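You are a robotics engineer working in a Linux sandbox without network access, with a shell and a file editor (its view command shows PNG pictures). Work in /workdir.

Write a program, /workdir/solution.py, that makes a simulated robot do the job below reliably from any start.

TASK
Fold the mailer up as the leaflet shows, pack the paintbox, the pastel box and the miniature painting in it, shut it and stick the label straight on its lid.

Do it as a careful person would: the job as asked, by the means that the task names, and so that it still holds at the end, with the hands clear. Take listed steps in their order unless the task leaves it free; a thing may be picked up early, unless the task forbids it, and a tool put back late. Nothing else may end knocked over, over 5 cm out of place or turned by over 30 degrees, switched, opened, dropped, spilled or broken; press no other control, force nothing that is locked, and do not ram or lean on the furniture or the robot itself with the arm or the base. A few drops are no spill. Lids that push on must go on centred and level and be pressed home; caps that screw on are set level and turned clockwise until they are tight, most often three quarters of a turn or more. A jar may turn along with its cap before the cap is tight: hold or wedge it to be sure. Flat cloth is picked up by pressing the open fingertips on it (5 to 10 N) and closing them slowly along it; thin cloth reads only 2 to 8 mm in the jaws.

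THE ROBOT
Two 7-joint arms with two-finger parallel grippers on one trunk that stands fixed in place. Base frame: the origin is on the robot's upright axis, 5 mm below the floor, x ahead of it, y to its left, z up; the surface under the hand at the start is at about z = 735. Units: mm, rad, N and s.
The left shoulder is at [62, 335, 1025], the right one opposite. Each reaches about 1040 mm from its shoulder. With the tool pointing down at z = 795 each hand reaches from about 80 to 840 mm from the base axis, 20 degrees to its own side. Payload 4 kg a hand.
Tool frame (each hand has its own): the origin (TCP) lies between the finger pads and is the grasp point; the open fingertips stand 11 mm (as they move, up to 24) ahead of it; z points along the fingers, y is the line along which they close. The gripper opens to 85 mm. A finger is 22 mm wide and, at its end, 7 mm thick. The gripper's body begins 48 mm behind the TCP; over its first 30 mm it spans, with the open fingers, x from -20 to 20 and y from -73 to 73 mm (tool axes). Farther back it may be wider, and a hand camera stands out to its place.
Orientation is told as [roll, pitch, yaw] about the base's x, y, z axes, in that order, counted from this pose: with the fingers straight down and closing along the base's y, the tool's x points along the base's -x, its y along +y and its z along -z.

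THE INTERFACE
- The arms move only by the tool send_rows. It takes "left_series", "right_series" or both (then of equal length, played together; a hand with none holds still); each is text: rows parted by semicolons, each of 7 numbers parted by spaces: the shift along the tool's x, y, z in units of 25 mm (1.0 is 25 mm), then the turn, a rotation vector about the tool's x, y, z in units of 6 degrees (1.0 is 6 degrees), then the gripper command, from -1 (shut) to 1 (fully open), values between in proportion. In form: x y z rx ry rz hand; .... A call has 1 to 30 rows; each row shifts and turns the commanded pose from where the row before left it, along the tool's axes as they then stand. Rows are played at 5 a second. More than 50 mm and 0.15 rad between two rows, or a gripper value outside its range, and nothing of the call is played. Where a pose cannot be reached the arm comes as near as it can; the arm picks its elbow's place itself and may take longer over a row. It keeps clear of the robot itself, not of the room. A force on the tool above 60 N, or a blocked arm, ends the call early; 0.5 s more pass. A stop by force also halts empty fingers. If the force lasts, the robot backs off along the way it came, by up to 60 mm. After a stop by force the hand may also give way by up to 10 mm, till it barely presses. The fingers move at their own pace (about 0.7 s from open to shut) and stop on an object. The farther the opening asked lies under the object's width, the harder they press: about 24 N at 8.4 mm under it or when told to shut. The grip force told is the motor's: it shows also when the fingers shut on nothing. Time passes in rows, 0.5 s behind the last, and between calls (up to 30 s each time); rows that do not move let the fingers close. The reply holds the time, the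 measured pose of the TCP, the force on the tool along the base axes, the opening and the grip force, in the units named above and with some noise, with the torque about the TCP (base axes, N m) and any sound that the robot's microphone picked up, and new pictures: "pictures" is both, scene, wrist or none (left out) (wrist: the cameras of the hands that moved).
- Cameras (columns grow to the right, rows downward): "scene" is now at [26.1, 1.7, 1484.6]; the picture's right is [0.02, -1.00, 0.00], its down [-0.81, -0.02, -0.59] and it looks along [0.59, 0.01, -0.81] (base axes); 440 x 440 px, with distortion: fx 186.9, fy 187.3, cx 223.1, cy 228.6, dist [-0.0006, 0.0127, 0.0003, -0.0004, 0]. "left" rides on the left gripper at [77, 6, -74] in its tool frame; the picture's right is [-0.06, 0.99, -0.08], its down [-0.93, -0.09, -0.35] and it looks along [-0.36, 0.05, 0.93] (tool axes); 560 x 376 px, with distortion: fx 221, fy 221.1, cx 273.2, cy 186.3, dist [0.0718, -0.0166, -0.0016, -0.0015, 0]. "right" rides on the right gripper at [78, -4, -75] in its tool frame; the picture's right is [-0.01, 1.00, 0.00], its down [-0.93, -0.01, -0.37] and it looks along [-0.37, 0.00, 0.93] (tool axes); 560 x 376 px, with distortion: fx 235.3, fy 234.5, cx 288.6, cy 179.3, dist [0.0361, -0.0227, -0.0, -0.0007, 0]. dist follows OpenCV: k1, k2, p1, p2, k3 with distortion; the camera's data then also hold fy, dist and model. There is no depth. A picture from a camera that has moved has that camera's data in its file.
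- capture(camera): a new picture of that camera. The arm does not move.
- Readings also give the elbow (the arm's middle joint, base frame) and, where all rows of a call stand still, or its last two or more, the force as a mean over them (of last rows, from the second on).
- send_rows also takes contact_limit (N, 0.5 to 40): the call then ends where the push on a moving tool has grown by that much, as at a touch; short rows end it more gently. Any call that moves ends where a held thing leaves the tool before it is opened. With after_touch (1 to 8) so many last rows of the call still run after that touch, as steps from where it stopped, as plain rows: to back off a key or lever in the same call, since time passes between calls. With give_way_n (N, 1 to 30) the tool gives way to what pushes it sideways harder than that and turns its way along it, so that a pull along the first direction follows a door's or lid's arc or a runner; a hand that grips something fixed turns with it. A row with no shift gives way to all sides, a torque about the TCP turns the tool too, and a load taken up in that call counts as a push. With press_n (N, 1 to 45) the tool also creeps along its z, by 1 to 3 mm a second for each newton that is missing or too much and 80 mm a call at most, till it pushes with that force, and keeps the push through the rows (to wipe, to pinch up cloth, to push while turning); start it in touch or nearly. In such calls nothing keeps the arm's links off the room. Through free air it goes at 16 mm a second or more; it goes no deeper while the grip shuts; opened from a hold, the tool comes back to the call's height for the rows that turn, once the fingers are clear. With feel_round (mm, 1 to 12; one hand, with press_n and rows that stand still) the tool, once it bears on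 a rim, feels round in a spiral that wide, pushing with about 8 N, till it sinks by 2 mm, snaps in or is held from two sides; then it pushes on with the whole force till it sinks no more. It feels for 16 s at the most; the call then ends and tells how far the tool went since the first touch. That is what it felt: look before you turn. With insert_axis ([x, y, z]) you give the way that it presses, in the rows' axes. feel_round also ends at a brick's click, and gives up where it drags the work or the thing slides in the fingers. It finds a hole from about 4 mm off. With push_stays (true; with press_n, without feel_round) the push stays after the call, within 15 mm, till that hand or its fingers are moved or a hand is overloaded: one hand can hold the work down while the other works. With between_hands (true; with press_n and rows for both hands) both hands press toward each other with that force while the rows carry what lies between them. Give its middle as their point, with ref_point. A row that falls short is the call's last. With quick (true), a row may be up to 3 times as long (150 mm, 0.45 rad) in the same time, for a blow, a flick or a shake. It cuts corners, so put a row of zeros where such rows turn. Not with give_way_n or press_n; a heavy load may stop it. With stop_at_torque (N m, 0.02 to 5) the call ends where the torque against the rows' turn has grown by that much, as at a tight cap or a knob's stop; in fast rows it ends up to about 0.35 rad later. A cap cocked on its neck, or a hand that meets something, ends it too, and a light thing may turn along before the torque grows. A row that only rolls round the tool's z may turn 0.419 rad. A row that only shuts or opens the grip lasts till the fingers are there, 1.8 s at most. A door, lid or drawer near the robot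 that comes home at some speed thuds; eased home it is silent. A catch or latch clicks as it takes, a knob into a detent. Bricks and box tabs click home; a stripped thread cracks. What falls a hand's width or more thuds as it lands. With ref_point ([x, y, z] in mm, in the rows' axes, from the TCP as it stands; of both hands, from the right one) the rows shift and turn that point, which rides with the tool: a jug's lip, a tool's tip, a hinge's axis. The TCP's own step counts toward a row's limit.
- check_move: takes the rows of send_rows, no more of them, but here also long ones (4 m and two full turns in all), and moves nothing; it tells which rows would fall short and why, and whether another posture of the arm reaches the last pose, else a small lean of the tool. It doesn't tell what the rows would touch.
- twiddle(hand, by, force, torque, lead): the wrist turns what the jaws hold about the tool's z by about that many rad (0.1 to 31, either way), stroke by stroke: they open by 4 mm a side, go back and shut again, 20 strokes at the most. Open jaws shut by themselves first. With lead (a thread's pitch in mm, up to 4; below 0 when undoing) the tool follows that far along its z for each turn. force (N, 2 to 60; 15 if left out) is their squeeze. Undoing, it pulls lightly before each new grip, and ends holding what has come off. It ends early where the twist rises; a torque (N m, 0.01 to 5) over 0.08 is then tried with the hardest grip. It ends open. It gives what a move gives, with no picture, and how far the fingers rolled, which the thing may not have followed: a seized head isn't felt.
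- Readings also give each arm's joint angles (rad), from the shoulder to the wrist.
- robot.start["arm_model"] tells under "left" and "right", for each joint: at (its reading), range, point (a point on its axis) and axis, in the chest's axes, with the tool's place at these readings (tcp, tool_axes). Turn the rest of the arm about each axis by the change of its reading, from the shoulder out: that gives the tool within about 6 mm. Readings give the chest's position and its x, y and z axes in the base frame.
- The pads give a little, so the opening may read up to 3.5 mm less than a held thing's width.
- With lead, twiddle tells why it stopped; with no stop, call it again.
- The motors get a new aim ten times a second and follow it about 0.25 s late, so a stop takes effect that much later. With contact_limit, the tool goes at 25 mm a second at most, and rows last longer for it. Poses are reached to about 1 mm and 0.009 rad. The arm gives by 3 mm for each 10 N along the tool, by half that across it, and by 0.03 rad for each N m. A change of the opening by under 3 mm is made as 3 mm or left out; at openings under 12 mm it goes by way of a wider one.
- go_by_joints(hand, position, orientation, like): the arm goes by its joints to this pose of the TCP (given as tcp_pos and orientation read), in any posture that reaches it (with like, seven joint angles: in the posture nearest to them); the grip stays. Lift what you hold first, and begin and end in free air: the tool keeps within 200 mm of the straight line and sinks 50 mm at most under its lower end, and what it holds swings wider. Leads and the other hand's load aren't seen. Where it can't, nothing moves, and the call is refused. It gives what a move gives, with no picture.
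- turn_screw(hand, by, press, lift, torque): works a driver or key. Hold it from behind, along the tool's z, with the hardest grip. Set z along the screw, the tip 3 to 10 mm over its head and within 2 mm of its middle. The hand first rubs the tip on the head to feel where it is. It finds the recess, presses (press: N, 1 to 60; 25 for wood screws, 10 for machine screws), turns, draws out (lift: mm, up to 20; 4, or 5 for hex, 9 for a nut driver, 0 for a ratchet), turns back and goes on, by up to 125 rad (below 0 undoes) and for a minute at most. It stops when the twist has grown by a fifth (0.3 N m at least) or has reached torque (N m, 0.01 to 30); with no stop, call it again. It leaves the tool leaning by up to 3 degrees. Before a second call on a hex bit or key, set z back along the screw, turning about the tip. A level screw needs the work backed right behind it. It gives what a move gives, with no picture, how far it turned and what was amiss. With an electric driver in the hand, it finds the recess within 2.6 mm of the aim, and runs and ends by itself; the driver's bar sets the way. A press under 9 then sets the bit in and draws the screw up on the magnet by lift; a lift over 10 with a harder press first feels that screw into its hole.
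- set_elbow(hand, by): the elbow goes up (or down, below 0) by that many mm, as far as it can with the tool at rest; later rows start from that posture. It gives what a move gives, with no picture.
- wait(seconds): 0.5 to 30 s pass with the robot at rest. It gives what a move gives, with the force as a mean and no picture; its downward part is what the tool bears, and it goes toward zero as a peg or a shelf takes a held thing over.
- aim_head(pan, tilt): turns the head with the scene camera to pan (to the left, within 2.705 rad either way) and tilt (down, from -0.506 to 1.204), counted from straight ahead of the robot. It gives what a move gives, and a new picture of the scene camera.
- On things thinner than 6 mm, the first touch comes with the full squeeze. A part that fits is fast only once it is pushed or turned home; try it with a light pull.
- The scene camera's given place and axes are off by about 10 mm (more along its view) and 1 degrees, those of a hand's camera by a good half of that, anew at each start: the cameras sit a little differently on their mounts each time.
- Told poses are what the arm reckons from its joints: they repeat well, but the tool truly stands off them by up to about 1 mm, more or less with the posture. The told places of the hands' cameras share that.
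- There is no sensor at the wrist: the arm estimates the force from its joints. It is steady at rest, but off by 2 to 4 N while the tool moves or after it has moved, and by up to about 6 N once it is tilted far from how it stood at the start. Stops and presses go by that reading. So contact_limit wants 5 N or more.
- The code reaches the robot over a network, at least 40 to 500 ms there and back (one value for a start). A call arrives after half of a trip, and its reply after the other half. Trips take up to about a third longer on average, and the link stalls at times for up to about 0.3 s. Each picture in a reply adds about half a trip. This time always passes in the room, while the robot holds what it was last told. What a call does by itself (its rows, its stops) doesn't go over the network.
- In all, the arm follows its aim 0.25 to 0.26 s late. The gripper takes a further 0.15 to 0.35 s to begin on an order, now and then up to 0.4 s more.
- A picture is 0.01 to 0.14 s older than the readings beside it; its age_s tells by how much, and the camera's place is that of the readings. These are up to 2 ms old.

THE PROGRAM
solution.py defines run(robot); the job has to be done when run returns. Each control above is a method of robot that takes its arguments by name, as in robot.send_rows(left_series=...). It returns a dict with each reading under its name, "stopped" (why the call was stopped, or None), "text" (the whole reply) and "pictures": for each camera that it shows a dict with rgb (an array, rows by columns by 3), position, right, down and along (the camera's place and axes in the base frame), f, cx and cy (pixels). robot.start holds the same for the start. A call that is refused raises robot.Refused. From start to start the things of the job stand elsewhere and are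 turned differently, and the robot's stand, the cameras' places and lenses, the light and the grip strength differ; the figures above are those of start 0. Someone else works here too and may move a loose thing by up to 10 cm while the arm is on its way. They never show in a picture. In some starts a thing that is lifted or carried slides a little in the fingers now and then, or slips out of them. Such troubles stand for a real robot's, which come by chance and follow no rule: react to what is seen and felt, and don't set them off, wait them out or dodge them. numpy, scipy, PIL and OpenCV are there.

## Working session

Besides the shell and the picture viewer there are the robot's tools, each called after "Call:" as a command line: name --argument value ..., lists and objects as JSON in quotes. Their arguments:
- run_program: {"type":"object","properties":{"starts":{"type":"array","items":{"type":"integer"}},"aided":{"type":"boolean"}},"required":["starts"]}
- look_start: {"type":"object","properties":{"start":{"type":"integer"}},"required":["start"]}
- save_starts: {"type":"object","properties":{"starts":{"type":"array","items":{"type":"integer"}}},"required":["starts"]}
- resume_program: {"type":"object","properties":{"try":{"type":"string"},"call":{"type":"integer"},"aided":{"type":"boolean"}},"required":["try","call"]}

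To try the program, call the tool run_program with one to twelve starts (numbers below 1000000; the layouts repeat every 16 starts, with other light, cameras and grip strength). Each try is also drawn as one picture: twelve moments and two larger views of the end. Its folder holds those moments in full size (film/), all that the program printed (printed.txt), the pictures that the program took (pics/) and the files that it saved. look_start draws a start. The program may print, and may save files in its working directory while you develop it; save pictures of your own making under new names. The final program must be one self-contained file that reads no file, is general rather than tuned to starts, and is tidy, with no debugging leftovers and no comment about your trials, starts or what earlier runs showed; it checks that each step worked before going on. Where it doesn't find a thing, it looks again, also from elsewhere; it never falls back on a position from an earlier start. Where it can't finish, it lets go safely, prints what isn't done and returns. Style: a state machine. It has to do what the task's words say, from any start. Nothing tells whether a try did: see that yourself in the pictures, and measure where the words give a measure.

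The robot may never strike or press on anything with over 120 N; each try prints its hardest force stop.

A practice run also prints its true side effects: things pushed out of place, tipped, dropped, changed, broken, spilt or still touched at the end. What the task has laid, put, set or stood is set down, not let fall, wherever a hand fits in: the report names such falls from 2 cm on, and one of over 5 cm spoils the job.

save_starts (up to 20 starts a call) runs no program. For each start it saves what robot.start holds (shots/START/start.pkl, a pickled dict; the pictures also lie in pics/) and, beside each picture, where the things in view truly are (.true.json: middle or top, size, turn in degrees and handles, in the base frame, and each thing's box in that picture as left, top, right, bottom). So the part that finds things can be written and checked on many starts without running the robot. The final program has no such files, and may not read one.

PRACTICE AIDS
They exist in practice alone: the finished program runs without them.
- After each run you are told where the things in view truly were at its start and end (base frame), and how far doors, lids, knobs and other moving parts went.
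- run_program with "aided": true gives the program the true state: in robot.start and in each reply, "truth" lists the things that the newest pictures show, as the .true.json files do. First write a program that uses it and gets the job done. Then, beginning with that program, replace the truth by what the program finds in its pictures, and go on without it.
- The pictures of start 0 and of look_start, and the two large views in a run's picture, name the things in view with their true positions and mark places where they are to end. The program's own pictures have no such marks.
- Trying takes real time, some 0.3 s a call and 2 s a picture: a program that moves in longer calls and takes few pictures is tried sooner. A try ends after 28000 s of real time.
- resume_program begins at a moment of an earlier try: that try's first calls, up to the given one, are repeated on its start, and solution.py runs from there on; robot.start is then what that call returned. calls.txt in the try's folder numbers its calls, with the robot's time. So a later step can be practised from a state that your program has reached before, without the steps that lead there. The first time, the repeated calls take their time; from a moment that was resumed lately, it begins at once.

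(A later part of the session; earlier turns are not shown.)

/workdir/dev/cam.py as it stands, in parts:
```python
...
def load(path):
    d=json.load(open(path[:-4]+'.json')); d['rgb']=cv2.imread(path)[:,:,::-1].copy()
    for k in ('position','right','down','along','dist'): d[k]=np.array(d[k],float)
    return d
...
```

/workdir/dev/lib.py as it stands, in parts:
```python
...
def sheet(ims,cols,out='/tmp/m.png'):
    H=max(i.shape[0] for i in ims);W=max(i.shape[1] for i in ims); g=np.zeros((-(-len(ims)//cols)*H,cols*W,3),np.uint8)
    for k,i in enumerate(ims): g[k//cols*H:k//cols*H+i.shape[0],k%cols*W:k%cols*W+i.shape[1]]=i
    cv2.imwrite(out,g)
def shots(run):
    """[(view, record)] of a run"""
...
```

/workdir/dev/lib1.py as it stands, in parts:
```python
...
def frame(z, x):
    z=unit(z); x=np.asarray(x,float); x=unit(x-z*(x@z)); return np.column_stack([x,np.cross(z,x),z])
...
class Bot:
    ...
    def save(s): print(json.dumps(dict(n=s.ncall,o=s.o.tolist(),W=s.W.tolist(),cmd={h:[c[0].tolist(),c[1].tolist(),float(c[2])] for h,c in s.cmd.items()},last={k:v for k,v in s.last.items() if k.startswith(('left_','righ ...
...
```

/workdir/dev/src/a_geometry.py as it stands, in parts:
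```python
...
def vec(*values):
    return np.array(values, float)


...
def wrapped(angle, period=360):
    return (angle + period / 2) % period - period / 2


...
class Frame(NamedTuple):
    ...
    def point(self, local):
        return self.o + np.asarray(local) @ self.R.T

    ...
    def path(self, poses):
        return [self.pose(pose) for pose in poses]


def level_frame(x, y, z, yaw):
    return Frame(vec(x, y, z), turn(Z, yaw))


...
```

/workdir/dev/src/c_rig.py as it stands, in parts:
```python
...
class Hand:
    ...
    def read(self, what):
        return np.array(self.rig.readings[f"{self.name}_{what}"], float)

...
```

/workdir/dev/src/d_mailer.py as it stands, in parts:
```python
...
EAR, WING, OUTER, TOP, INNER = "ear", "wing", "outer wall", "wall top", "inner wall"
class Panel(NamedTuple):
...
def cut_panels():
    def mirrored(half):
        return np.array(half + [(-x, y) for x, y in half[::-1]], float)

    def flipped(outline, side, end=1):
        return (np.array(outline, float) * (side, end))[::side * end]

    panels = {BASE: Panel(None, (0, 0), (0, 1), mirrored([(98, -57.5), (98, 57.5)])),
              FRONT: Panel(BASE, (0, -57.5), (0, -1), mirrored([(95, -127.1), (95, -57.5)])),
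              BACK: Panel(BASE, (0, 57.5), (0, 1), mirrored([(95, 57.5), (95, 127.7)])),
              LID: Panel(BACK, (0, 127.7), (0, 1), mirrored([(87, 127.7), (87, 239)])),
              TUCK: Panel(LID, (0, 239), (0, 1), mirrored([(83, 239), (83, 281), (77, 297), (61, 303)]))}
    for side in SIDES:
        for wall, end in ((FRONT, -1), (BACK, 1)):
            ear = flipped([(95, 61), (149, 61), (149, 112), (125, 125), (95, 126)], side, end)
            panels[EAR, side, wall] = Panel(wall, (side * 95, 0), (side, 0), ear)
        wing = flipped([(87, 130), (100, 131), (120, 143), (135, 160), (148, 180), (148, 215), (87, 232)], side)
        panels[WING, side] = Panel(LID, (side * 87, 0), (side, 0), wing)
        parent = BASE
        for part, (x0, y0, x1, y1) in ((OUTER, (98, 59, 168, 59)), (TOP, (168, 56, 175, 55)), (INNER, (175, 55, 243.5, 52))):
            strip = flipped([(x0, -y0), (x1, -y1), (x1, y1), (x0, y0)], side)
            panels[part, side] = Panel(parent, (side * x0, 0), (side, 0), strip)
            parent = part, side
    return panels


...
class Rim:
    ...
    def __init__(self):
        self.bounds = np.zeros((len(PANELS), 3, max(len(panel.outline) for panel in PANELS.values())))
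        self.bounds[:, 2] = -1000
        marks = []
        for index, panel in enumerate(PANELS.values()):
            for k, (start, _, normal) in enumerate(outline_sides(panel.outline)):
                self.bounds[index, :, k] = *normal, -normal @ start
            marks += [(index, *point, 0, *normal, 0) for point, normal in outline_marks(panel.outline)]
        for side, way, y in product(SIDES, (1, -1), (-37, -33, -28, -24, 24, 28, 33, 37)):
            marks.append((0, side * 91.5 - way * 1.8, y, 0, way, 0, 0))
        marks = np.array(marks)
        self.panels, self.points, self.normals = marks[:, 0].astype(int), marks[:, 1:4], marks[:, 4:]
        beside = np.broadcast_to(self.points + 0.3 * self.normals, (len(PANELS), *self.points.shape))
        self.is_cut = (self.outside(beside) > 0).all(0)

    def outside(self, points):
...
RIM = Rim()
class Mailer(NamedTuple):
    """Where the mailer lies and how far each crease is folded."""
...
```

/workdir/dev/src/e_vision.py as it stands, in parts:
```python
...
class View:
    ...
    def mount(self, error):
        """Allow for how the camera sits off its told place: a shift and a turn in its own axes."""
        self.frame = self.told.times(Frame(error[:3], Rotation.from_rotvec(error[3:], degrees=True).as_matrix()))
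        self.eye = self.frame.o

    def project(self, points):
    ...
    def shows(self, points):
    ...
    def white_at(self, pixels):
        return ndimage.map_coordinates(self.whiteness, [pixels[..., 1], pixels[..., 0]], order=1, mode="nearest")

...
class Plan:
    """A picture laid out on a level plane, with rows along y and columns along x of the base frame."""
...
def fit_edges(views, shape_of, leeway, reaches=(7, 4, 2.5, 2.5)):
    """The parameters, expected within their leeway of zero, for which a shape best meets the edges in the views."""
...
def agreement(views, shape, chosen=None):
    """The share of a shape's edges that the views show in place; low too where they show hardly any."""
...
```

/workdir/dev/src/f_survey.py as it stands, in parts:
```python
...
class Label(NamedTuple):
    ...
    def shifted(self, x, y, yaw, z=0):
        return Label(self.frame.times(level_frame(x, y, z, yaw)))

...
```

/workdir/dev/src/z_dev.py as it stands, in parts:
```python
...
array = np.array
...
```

View /tmp/m.png

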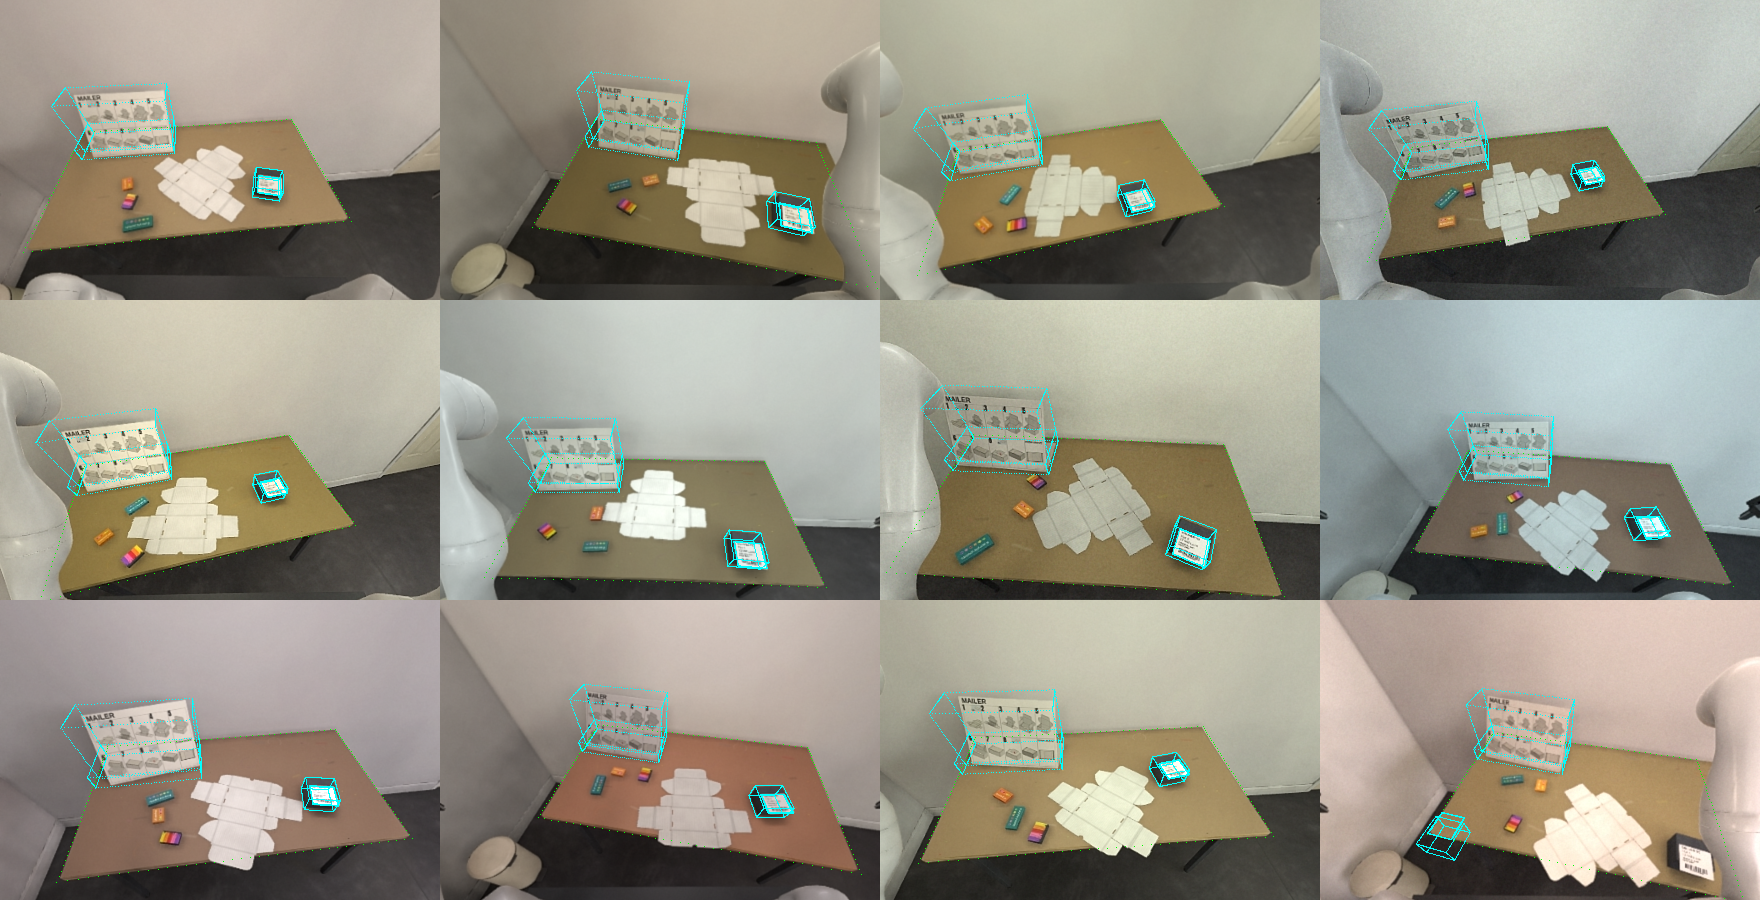

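```bash
cd /workdir
cat > /tmp/t.py <<'E'
import sys; sys.path.insert(0,'/workdir/dev')
from lib import *
def calibrate(m,views,zl):
    def shape(v):
        for k,vs in enumerate(views):
            for w in vs: w.mount(v[4+6*k:10+6*k])
        return m.shifted(*v[:4])
    v=fit_edges([w for vs in views for w in vs],shape,vec(30,30,5,zl,*[5,5,5,.7,.7,.7]*len(views)),(22,12,7,4,2.5,2.5)); return shape(v),v[4:].reshape(-1,6)
acc=0;cnt=0; out={}
for n in range(16,28):
    S=shots(f'055_start{n}'); m=S[1][1]['job']['mailer']; T={k:t for _,r in S for k,t in r['truth'].items()}['mailer']
    views=[[s[0] for s in S[1:4]],[s[0] for s in S[5:8]]]; t0=time.time(); zt=(T['foot_top_z'][0]+T['foot_top_z'][1]-3+T['centre'][2]-1.5)/3
    m,mt=calibrate(m,views,12); a=(m.frame.o-vec(*T['centre'][:2],zt))
    m,mt=calibrate(m.shifted(0,0,0,zt-m.frame.o[2]),views,0.01); out[n]=(m.frame.o,m.frame.yaw,mt)
    print(n,a,m.frame.o[:2]-T['centre'][:2],'%.1f'%wrapped(m.frame.yaw-T['yaw']),mt.ravel(),[round(float(agreement([v],m)),2) for vs in views for v in vs],'%.1f'%(time.time()-t0))
    G=np.stack(np.meshgrid(np.arange(-260,260,.4)+.2,np.arange(320,-140,-.4)-.2,3),-1)[:,:,0]; P=m.frame.point(G)
    for v in views[0]+views[1]:
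        ok=cv2.resize(v.shows(P[::10,::10]).astype(np.float32),P.shape[1::-1])>.99; w=v.white_at(v.project(P)); lo,hi=np.percentile(w[ok],(15,75)); acc=acc+ok*(w-lo)/(hi-lo); cnt=cnt+ok
pickle.dump(out,open('/tmp/calib.pkl','wb')); np.save('/tmp/avg.npy',acc/cnt)
E
python3 /tmp/t.py; cat > /tmp/t2.py <<'E'
import sys; sys.path.insert(0,'/workdir/dev')
from lib import *
a=np.load('/tmp/avg.npy'); im=cv2.cvtColor(np.clip(a*200+20,0,255).astype(np.uint8),8)
for p in RIM.points[RIM.is_cut]: cv2.circle(im,(int((p[0]+260)/.4),int((320-p[1])/.4)),1,(0,0,255),-1)
cv2.imwrite('/tmp/m.png',im)
s=(a+a[:,::-1])/2; c=max(cv2.findContours((s>.5).astype(np.uint8),cv2.RETR_EXTERNAL,cv2.CHAIN_APPROX_NONE)[0],key=len); c=cv2.approxPolyDP(c,1.1,True)[:,0]
print([(round(x*.4+.2-260,1),round(320-.2-y*.4,1)) for x,y in c.tolist() if x>=645])
E
python3 /tmp/t2.py
```

```text
16 [ 0.3  0.8 -0.3] [0.3 0.8] -0.5 [ 1.3 -4.2  0.8  0.4 -0.  -0.2 -0.5 -1.4 -8.4 -0.3  0.2  0.5] [0.87, 0.86, 0.8, 0.85, 0.78, 0.8] 4.5
17 [-0.1  0.2 -0.2] [-0.1  0.2] -0.5 [-2.6  3.6 -6.9 -0.3  0.4  0.1 -1.8 -2.2 -3.4 -0.5 -0.2  0.2] [0.83, 0.76, 0.84, 0.82, 0.85, 0.82] 4.8
18 [ 0.6 -0.6 -2.3] [ 0.6 -0.7] 0.0 [-1.2  1.9  1.8 -0.  -0.1  0.4  3.3 -3.  -7.6 -0.1 -0.1 -0.1] [0.75, 0.79, 0.69, 0.78, 0.72, 0.67] 5.1
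19 [ 0.8 -0.   0.9] [ 0.8 -0. ] -0.3 [ 1.1 -4.1 -2.1 -0.  -0.1 -0.3 -1.7  3.  18.2  0.2  0.4  0.4] [0.82, 0.77, 0.79, 0.79, 0.79, 0.73] 5.6
20 [-0.5  0.8 -0.5] [-0.5  0.7] -0.1 [-1.8  0.3 -0.7 -0.3 -0.  -0.4 -1.  -0.3 -1.8  0.2  0.3 -0.2] [0.88, 0.84, 0.79, 0.76, 0.72, 0.79] 4.7
21 [-0.8 -0.7  0.5] [-0.7 -0.8] 0.7 [-3.1  0.  -9.7 -0.   0.7 -0.3 -0.6 -0.1  0.6 -0.2 -0.5 -0.5] [0.77, 0.82, 0.76, 0.77, 0.8, 0.69] 4.8
22 [-0.2  0.5  0.9] [-0.2  0.4] -0.4 [-5.1  6.9  0.9  0.1  0.3 -0.2  3.5 -0.1 -5.2 -0.2 -0.  -0. ] [0.75, 0.76, 0.73, 0.8, 0.81, 0.72] 5.0
23 [ 0.8  0.4 -0.1] [0.8 0.3] -0.8 [-5.   2.1  2.   0.2 -0.6 -0.  -3.   4.3  6.6 -0.1 -0.1  0.8] [0.78, 0.8, 0.74, 0.77, 0.77, 0.74] 4.9
24 [ 0.6  0.1 -1.4] [0.6 0.1] -0.1 [ 0.6  2.9 -7.8  0.3 -0.1  0.  -2.5  1.8  2.  -0.2  0.2 -0.4] [0.72, 0.76, 0.74, 0.8, 0.76, 0.77] 4.5
25 [ 0.9  0.  -0.5] [0.9 0.1] -0.3 [ 2.4 -1.3 10.5 -0.2  0.1 -0.3 -1.2 10.  -1.6 -0.3  1.  -0.2] [0.83, 0.8, 0.74, 0.81, 0.78, 0.75] 4.8
26 [ 0.7 -0.1 -1.6] [ 0.5 -0.1] -0.2 [  5.6   6.1 -20.2   0.7  -0.5   0.4  -5.4  -6.7  -4.   -0.    0.5   0.5] [0.69, 0.7, 0.73, 0.82, 0.79, 0.74] 5.4
27 [ 1.  -0.7 -0.6] [ 1.  -0.6] 0.3 [-2.   1.9 -4.   0.2  0.5 -0.2 -0.5  1.1  0.7  0.3  0.3 -0.4] [0.65, 0.7, 0.64, 0.81, 0.8, 0.8] 4.4
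[(-1.8, -116.6), (1.8, -116.6), (5.8, -118.2), (9.4, -121.8), (11.0, -126.2), (14.2, -127.4), (93.0, -127.0), (96.6, -125.0), (122.6, -123.4), (126.6, -121.8), (142.2, -113.0), (147.8, -109.0), (148.2, -65.8), (147.0, -63.4), (143.8, -60.2), (144.2, -59.4), (148.6, -58.6), (166.6, -58.6), (168.2, -57.8), (169.0, -55.8), (170.6, -54.2), (174.6, -53.8), (187.0, -54.2), (239.8, -51.8), (242.6, -50.6), (243.0, -42.6), (245.0, -39.4), (245.0, -21.0), (243.0, -17.4), (243.0, 17.8), (245.0, 21.0), (245.0, 39.8), (243.0, 43.0), (242.6, 51.0), (238.6, 52.2), (185.0, 54.6), (170.6, 54.6), (169.0, 56.2), (168.6, 57.8), (166.6, 59.0), (144.6, 59.4), (143.8, 60.2), (148.2, 65.8), (148.2, 109.0), (147.4, 110.2), (123.0, 123.8), (97.0, 125.4), (93.0, 128.2), (90.2, 128.2), (88.6, 129.4), (90.6, 131.0), (97.0, 131.8), (105.8, 135.0), (117.0, 141.8), (130.6, 154.6), (139.0, 164.6), (147.8, 177.8), (147.8, 210.2), (147.0, 211.4), (143.8, 213.0), (99.0, 229.0), (90.6, 231.4), (88.2, 233.0), (87.4, 235.0), (87.4, 237.8), (86.6, 239.0), (83.8, 239.8), (82.2, 241.8), (82.2, 282.6), (80.6, 289.4), (76.2, 296.2), (69.4, 301.0), (60.6, 303.0)]
```

View /tmp/m.png

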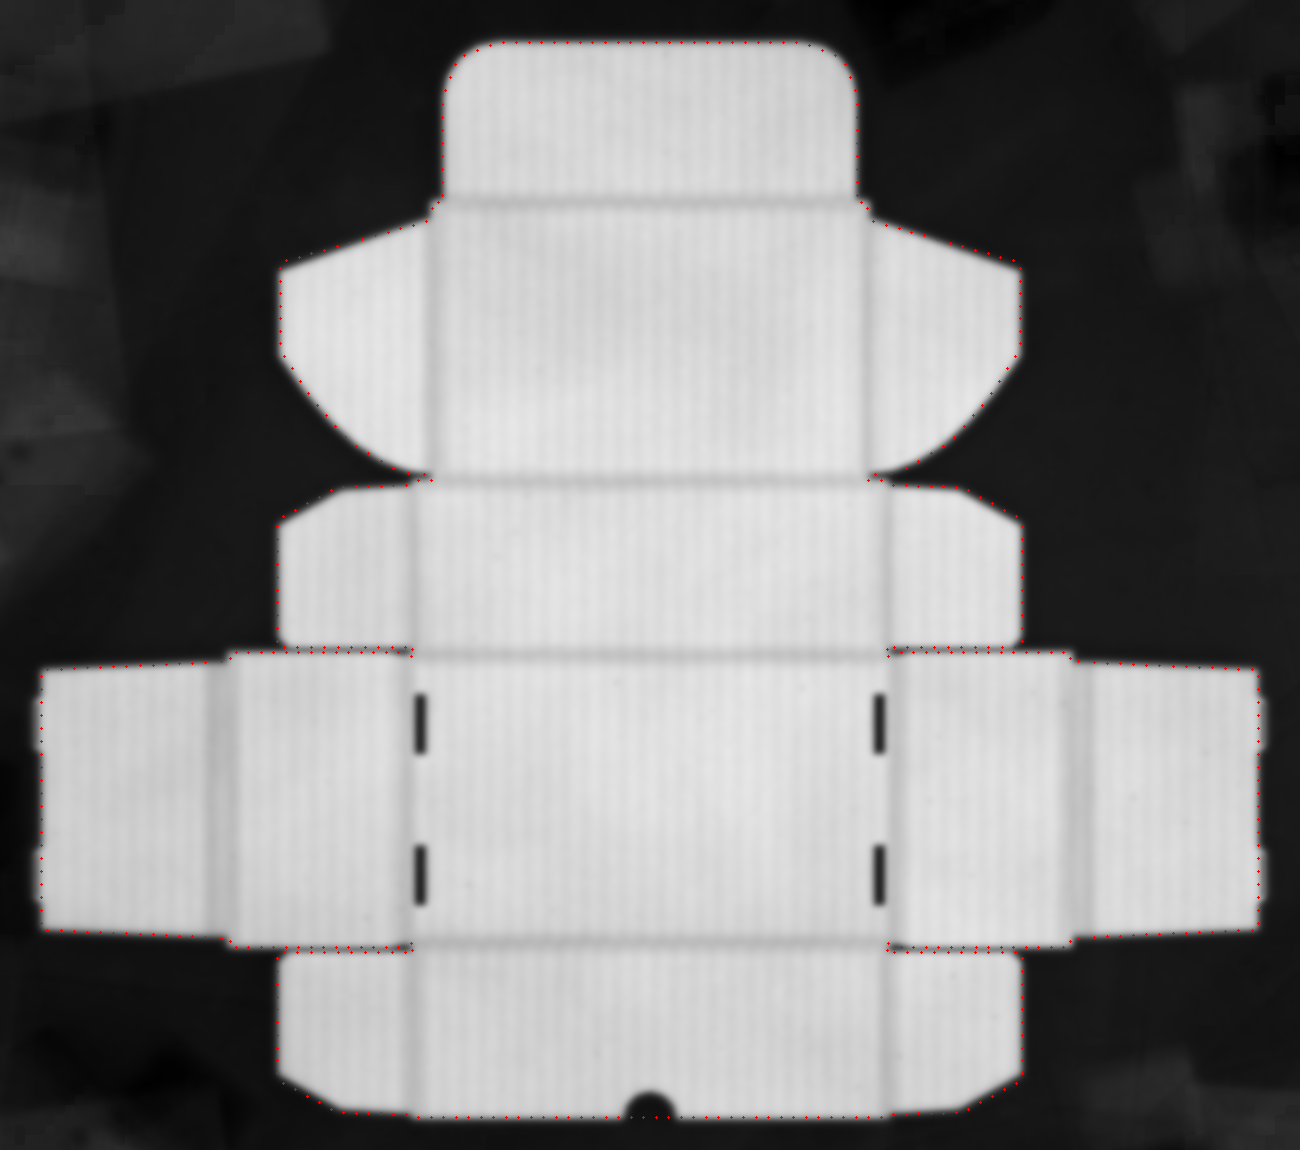

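```bash
cd /workdir/dev/src && python3 - <<'E'
s=open('d_mailer.py').read()
s=s.replace("mirrored([(83, 239), (83, 281), (77, 297), (61, 303)]))}","""mirrored([(82.4, 239), (82.4, 282), (80.7, 289.5), (76.3, 296.3),
                                                           (69.4, 301.2), (60.6, 303)]))}""")
s=s.replace("[(95, 61), (149, 61), (149, 112), (125, 125), (95, 126)]","[(95, 60.5), (144, 60.5), (148.5, 65), (148.5, 109.7), (123, 123.7), (95, 125.2)]")
s=s.replace("flipped([(87, 130), (100, 131), (120, 143), (135, 160), (148, 180), (148, 215), (87, 232)], side)","""flipped([(87, 130), (97, 131.5), (106, 135), (117, 141.7), (130.7, 154.5), (139.1, 164.5), (148, 177.8),
                        (148, 211.6), (87, 233.2)], side)""")
s=s.replace("(TOP, (168, 56, 175, 55)), (INNER, (175, 55, 243.5, 52))","(TOP, (168, 55, 175, 55)), (INNER, (175, 55, 243, 52))")
s=s.replace("side * 91.5 - way * 1.8","side * 91.8 - way * 2.1")
s=s.replace('''        marks = np.array(marks)
''','''        marks = np.array(marks)
        on_tab = (abs(marks[:, 1]) > 242.5) & (abs(abs(marks[:, 2]) - 30) < 14)
        on_notch = (abs(marks[:, 1]) < 13) & (marks[:, 2] < -127)
        marks = marks[~on_tab & ~on_notch]
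''')
open('d_mailer.py','w').write(s)
E
cd /workdir; cat > /tmp/t3.py <<'E'
import sys; sys.path.insert(0,'/workdir/dev')
from lib import *
C=pickle.load(open('/tmp/calib.pkl','rb'))
for n in (19,21,25,26):
    S=shots(f'055_start{n}'); m=Mailer(level_frame(*C[n][0],C[n][1]),{}); views=[[s[0] for s in S[1:4]],[s[0] for s in S[5:8]]]; F=[vs[0].focal.copy() for vs in views]; M=[vs[0].middle.copy() for vs in views]
    def shape(v):
        for k,vs in enumerate(views):
            for w in vs: w.mount(C[n][2][k]+v[4+9*k:10+9*k]); w.focal=F[k]*(1+v[10+9*k]/100); w.middle=M[k]+v[11+9*k:13+9*k]
        return m.shifted(*v[:4])
    v=fit_edges(views[0]+views[1],shape,vec(30,30,5,.01,*[5,5,15,.7,.7,.7,5,5,5]*2),(2.5,2.5)); print(n,v,[round(float(agreement([w],shape(v))),2) for w in views[0]+views[1]])
ims=[]
for n in range(16,28):
    S=shots(f'055_start{n}')
    for k,name in ((4,'label'),(8,'paintbox'),(9,'pastel box'),(10,'miniature painting')):
        v,r=S[k]; v.mount(C[n][2][int(k>4)]); T={k:t for _,r in S for k,t in r['truth'].items()}; p=Plan(v,vec(*T[name]['centre']),(105,105),1); ims.append(p.rgb[::-1,:,::-1].astype(np.uint8))
sheet(ims,8)
E
python3 /tmp/t3.py
```

```text
19 [ 0.1  0.1  0.   0.  -0.7  0.2 -2.3  0.   0.  -0.   0.8 -0.5 -0.  -1.1  0.5 -3.1 -0.  -0.   0.   1.2 -1.   0.3] [0.98, 0.98, 0.97, 0.95, 0.94, 0.98]
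21 [-0.1 -0.   0.1  0.  -0.2  0.1  1.5  0.   0.1 -0.1 -0.4  0.2  0.  -0.7  0.1 -3.3 -0.  -0.1 -0.1  1.2 -0.9  0.3] [0.95, 0.98, 0.97, 0.86, 0.93, 0.82]
25 [-0.5  0.1 -0.3 -0.  -1.8 -0.6  2.5  0.1 -0.   0.3 -0.6 -1.1 -0.8 -0.6 -0.3  0.8  0.  -0.   0.3 -0.1 -0.3 -0.3] [0.97, 0.95, 0.96, 0.96, 0.97, 0.91]
26 [-0.2 -0.2 -0.2 -0.  -2.1  1.4  5.3  0.1  0.1  0.1 -1.4 -0.9  0.6 -0.6  0.8  3.3  0.1  0.   0.2 -0.9 -0.4  0.1] [0.69, 0.9, 0.92, 0.96, 0.96, 0.97]
```

View /tmp/m.png

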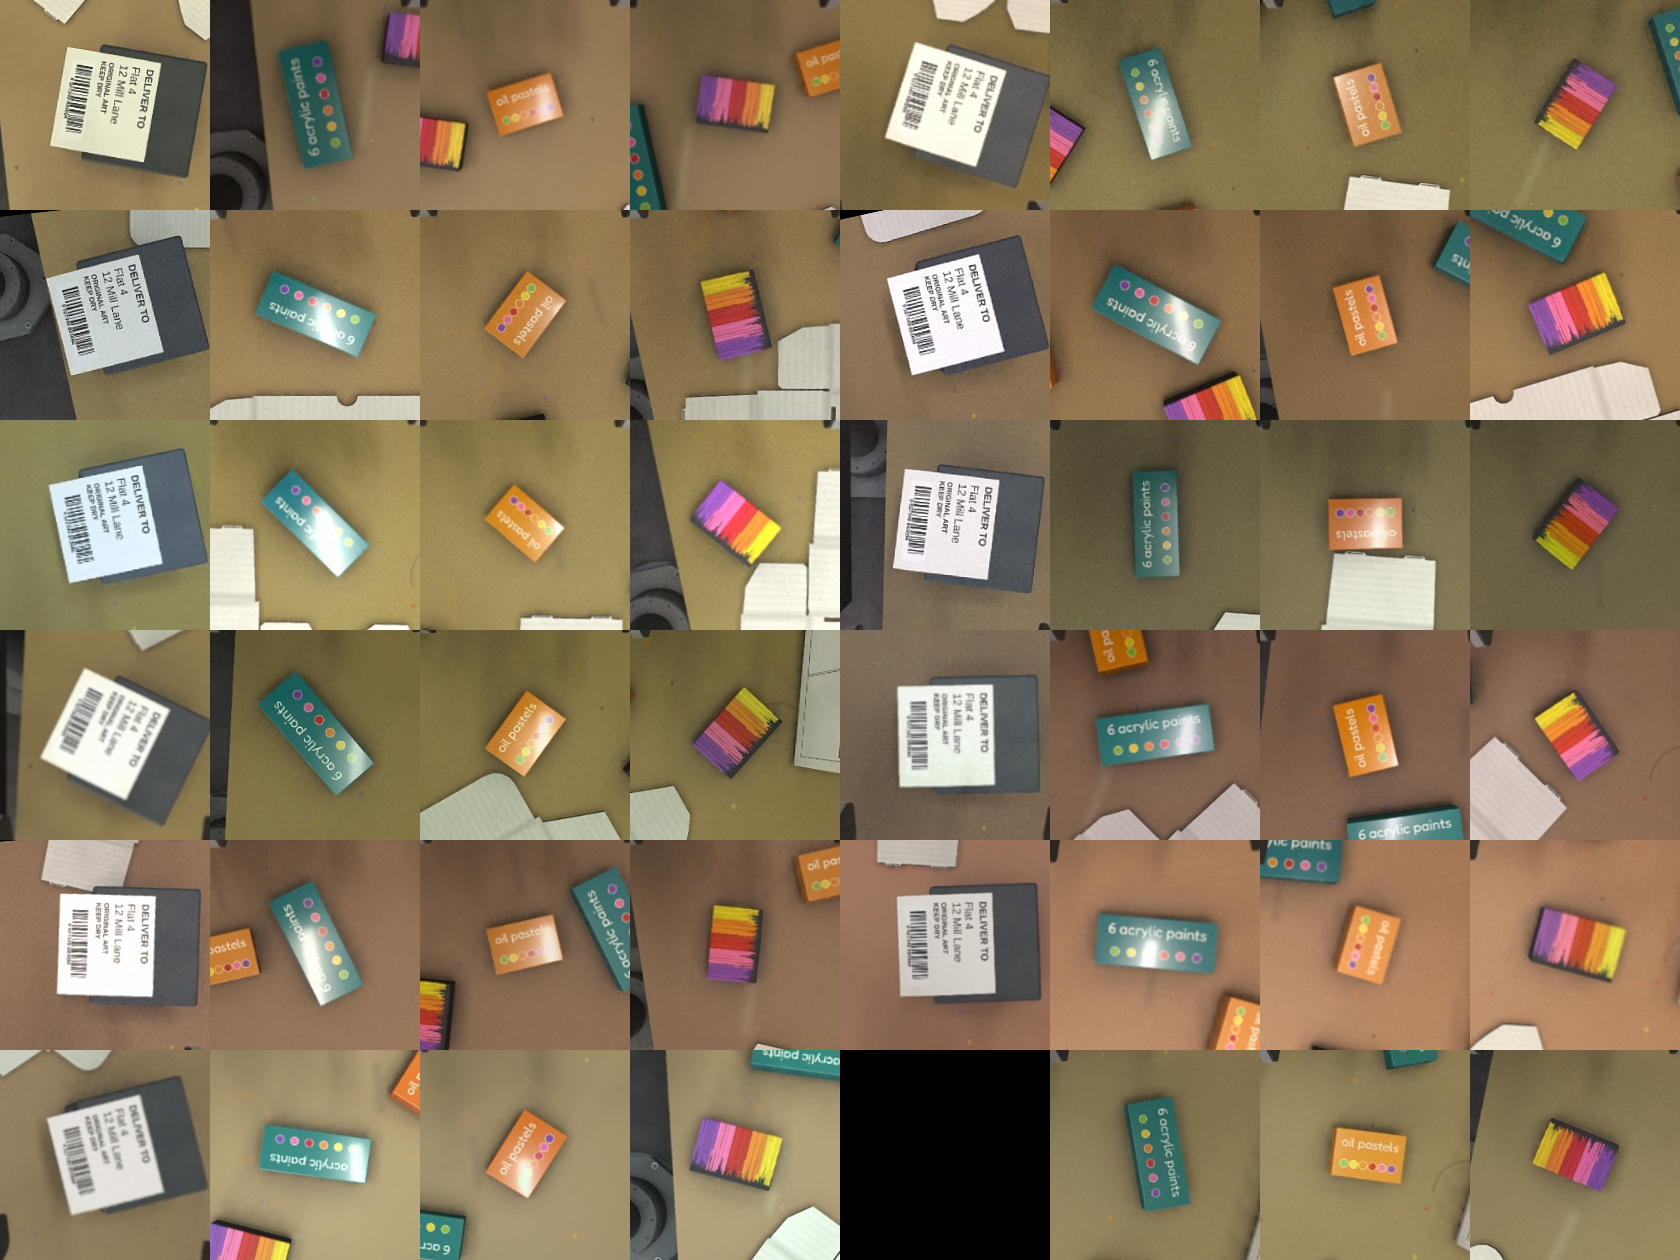

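```bash
cd /workdir; for r in 029 030 032 033 036 037 038 040 041 042 043 045 046; do echo "--- $r $(head -c 18 runs/${r}_start15/solution.py)"; sed -n '/^def run/,$p' runs/${r}_start15/solution.py | tail -n +2 | cut -c1-260; done
```

```text
--- 029 STATE={"n": 26, "o
    b=Bot(robot); back(b,1)
--- 030 STATE={"n": 60, "o
    b=Bot(robot); s=1; M,P=HAND[s],HAND[-s]
    b.snap(P); b.truthframe()
    b.do(M,[shift(b.at(M),V(30,0,110))])
    f0=frontpose(s,30)
    b.do(M,[T(V(60,-100,290),frame(-Z,-X),0),shift(f0,V(0,-15,60)),shift(f0,V(0,-15,0))]); b.show('pre',None,P)
    b.do(M,[frontpose(s,a) for a in range(30,91,10)],step=10,settle=1); b.show('f90',None,P)
    b.do(M,[frontpose(s,a) for a in range(100,139,9)],step=10,settle=1); b.show('f136',None,P)
    bear(b,M,frontpose(s,149)); b.show('f149',M,P)
    b.do(M,[frontpose(s,a) for a in range(140,69,-10)],step=20); b.do(M,lift(b.at(M),90)); b.show('rel',M,P); b.show('rel',M,M)
--- 032 STATE={"n": 88, "o
    b=Bot(robot); s=1; M,P=HAND[s],HAND[-s]
    CARD.update(front=87,back=85,lid=1)
    b.snap(M); b.truthframe()
    ears(b,s,156)
--- 033 STATE={"n": 119, "
    b=Bot(robot); s=1; M,P=HAND[s],HAND[-s]
    CARD.update({'front':83,'back':82,('ear',1,1):90,('ear',1,-1):90})
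    b.snap(M); b.truthframe()
    side(b,s)
--- 036 STATE={"n": 165, "
    b=Bot(robot); s=1; M,P=HAND[s],HAND[-s]
    for i in range(6):
        b.by(M,b.comp(M)@V(0,0,-10),step=2,settle=2); b.show('down',M,M)
    b.by(M,b.comp(M)@V(0,0,60),step=5,settle=1); b.show('up',M,M)
    b.do(M,(None,None,30),settle=3); b.show('open',M,M)
--- 037 STATE={"n": 177, "
    b=Bot(robot); s=-1; M,P=HAND[s],HAND[-s]
    CARD.update({'front':87.5,'back':87.5,('ear',1,1):90,('ear',1,-1):90,('outer',1):90,('top',1):90,('inner',1):90})
    b.by(P,b.comp(P)@V(0,0,22),step=5,settle=1); b.show('hold',P)
    b.do(M,[lift(b.at(M),30),shift(b.at(M),V(s*40,-10,105)),T(V(s*200,-20,110),sidetool(s,40),0),T(V(s*230,60,80),sidetool(s,45),0)],step=25)
    b.snap(M); b.truthframe()
    ears(b,s,156); side(b,s)
--- 038 STATE={"n": 177, "
    b=Bot(robot); s=-1; M,P=HAND[s],HAND[-s]
    CARD.update({'front':87.5,'back':87.5,('ear',1,1):90,('ear',1,-1):90,('outer',1):90,('top',1):90,('inner',1):90})
    b.cmd[M]=(np.array(b.last[M+'_tcp_pos']),ori2R(b.last[M+'_orientation']),0); b.by(P,b.comp(P)@V(0,0,22),step=5,settle=1); b.show('hold',P)
    b.do(M,[lift(b.at(M),30),shift(b.at(M),V(s*40,-10,105)),T(V(s*200,-20,110),sidetool(s,40),0),T(V(s*230,60,80),sidetool(s,45),0)],step=25)
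    b.snap(M); b.truthframe()
    ears(b,s,156); side(b,s)
--- 040 STATE={"n": 209, "
    b=Bot(robot); s=-1; M,P=HAND[s],HAND[-s]
    R=rolltool(s,0,26)
    def at(g,z,gg=None): p=T(V(s*(100-g/2),20,z),R,g); return (p[0],p[1],g if gg is None else gg)
    b.do(M,[at(36,39)],step=3,settle=2); b.do(M,[at(36,19)],step=5,settle=1); b.show('deep',M,M)
    b.do(M,[at(36,19,0),at(36,19,0),at(20,20,0)],step=5,settle=2); b.show('pinch',M,M)
    for i in range(2): b.do(M,[at(b.last[M+'_opening'],21,0)],step=3,settle=3); b.show('pinch',M,M); log(b.last[M+'_gripper_force'])
    p=at(10,14,0)
    for F in (20,35,45,55,35): b.do(M,shift(p,b.comp(M)@V(0,0,-F)),step=2,settle=2); b.show('press',M,M)
--- 041 STATE={"n": 228, "
    b=Bot(robot); CARD.update(TRAY); b.snap('left'); b.truthframe()
    q={HAND[s]:(*b.meas(HAND[s]),0) for s in (1,-1)}
    b.go(**{h:lift(q[h],1) for h in q},step=8); b.go(**{h:(None,None,25) for h in q},settle=3)
    b.go(**{HAND[s]:[shift(b.at(HAND[s]),V(0,-35,75)),T(V(s*330,-50,200),frame(-Z,rot(Z,s*45)@(-s*X)),40)] for s in (1,-1)},step=30); b.show('free',None,'scene'); b.truthframe()
    pack(b); b.snap('scene')
--- 042 STATE={"n": 257, "
    b=Bot(robot); CARD.update(TRAY); h='left'; z=36; Wd=49
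    p=T(V(0,-9,5+z),rot(X,5)@frame(-Z,-X),Wd); p=(p[0],p[1],0)
    b.do(h,[shift(b.at(h),V(-80,0,30)),shift(p,V(-270,-70,130-z)),shift(p,V(0,-70,130-z)),shift(p,V(0,-20,85-z)),shift(p,V(0,0,70-z))]); b.show('over',h,h)
    b.do(h,lift(p,2),step=12,settle=1); b.show('down',h,h)
    b.do(h,(None,None,Wd+6),settle=3); p=b.at(h)
    b.do(h,[lift(p,75-z),shift(p,V(0,-70,130-z)),shift(p,V(-270,-70,160-z))],step=25); b.show('out',h,h)
    b.do(h,[T(V(-270,-70,170),frame(-Z,d),0) for d in (Y,X,X-Y)]); b.show('free',None,'scene'); b.truthframe()
    for s in (1,-1): holdwall(b,-s); wing(b,s); leavewall(b,-s)
    b.show('end',None,'scene')
--- 043 STATE={"n": 289, "
    b=Bot(robot); CARD.update(TRAY); CARD.update({('wing',1):93,('wing',-1):93,'lid':-1.4,'back':89.4})
    tuck(b,-1,90)
    leavewall(b,1); b.show('end',None,'scene')
--- 045 STATE={"n": 313, "
    b=Bot(robot); CARD.update(TRAY); CARD.update({('wing',1):93,('wing',-1):93,'lid':None,'back':91,'tuck':52})
    s=-1; h='left'; o='right'
    for a0,a1 in ((0,25),(25,50),(50,63)): b.do(h,[diepose(s,a,110,0) for a in np.linspace(a0,a1,7)],settle=1); b.show('lid%d'%a1,h,o)
    b.do(h,[lidpose(s,63,25,62,45),lidpose(s,63,15,80,45),lidpose(s,65,5,80,45)],step=6,settle=1); b.show('open',h,o)
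    b.do(h,[lidpose(s,a,5,80,45) for a in (70,76,82,86,89)],step=5,settle=1); b.show('down',h,o)
    b.by(h,b.comp(h)@V(0,0,-15),step=2,settle=2); b.show('press',h,o); wait(b,10)
    b.by(h,Z*60,step=5,settle=2); b.show('up',h,o); wait(b,20); b.show('end',None,'scene')
--- 046 STATE={"n": 330, "
    b=Bot(robot); b.snap('scene'); t=b.th['label']; log(t)
    b.do('left',T(V(-250,-50,200),frame(-Z,X),85))
    b.o=np.array(t['centre']); b.W=rot(Z,t['yaw'])
    b.do('right',[lift(b.at('right'),80),T(V(0,-30,70),frame(-Z,Y),85)],settle=2); b.show('top','right','right'); log(b.new)
    b.do('right',T(V(0,-90,40),rot(Z,0)@rot(X,35)@frame(-Z,Y),85),settle=2); b.show('front','right','right')
    b.do('right',[T(V(60,-60,90),frame(-Z,V(-1,1,0)),85),T(V(120,-30,10),rot(Y,50)@frame(-Z,-X),85),T(V(120,-30,-25),rot(Y,75)@frame(-Z,-X),85)],settle=2); b.show('side','right','right')
```

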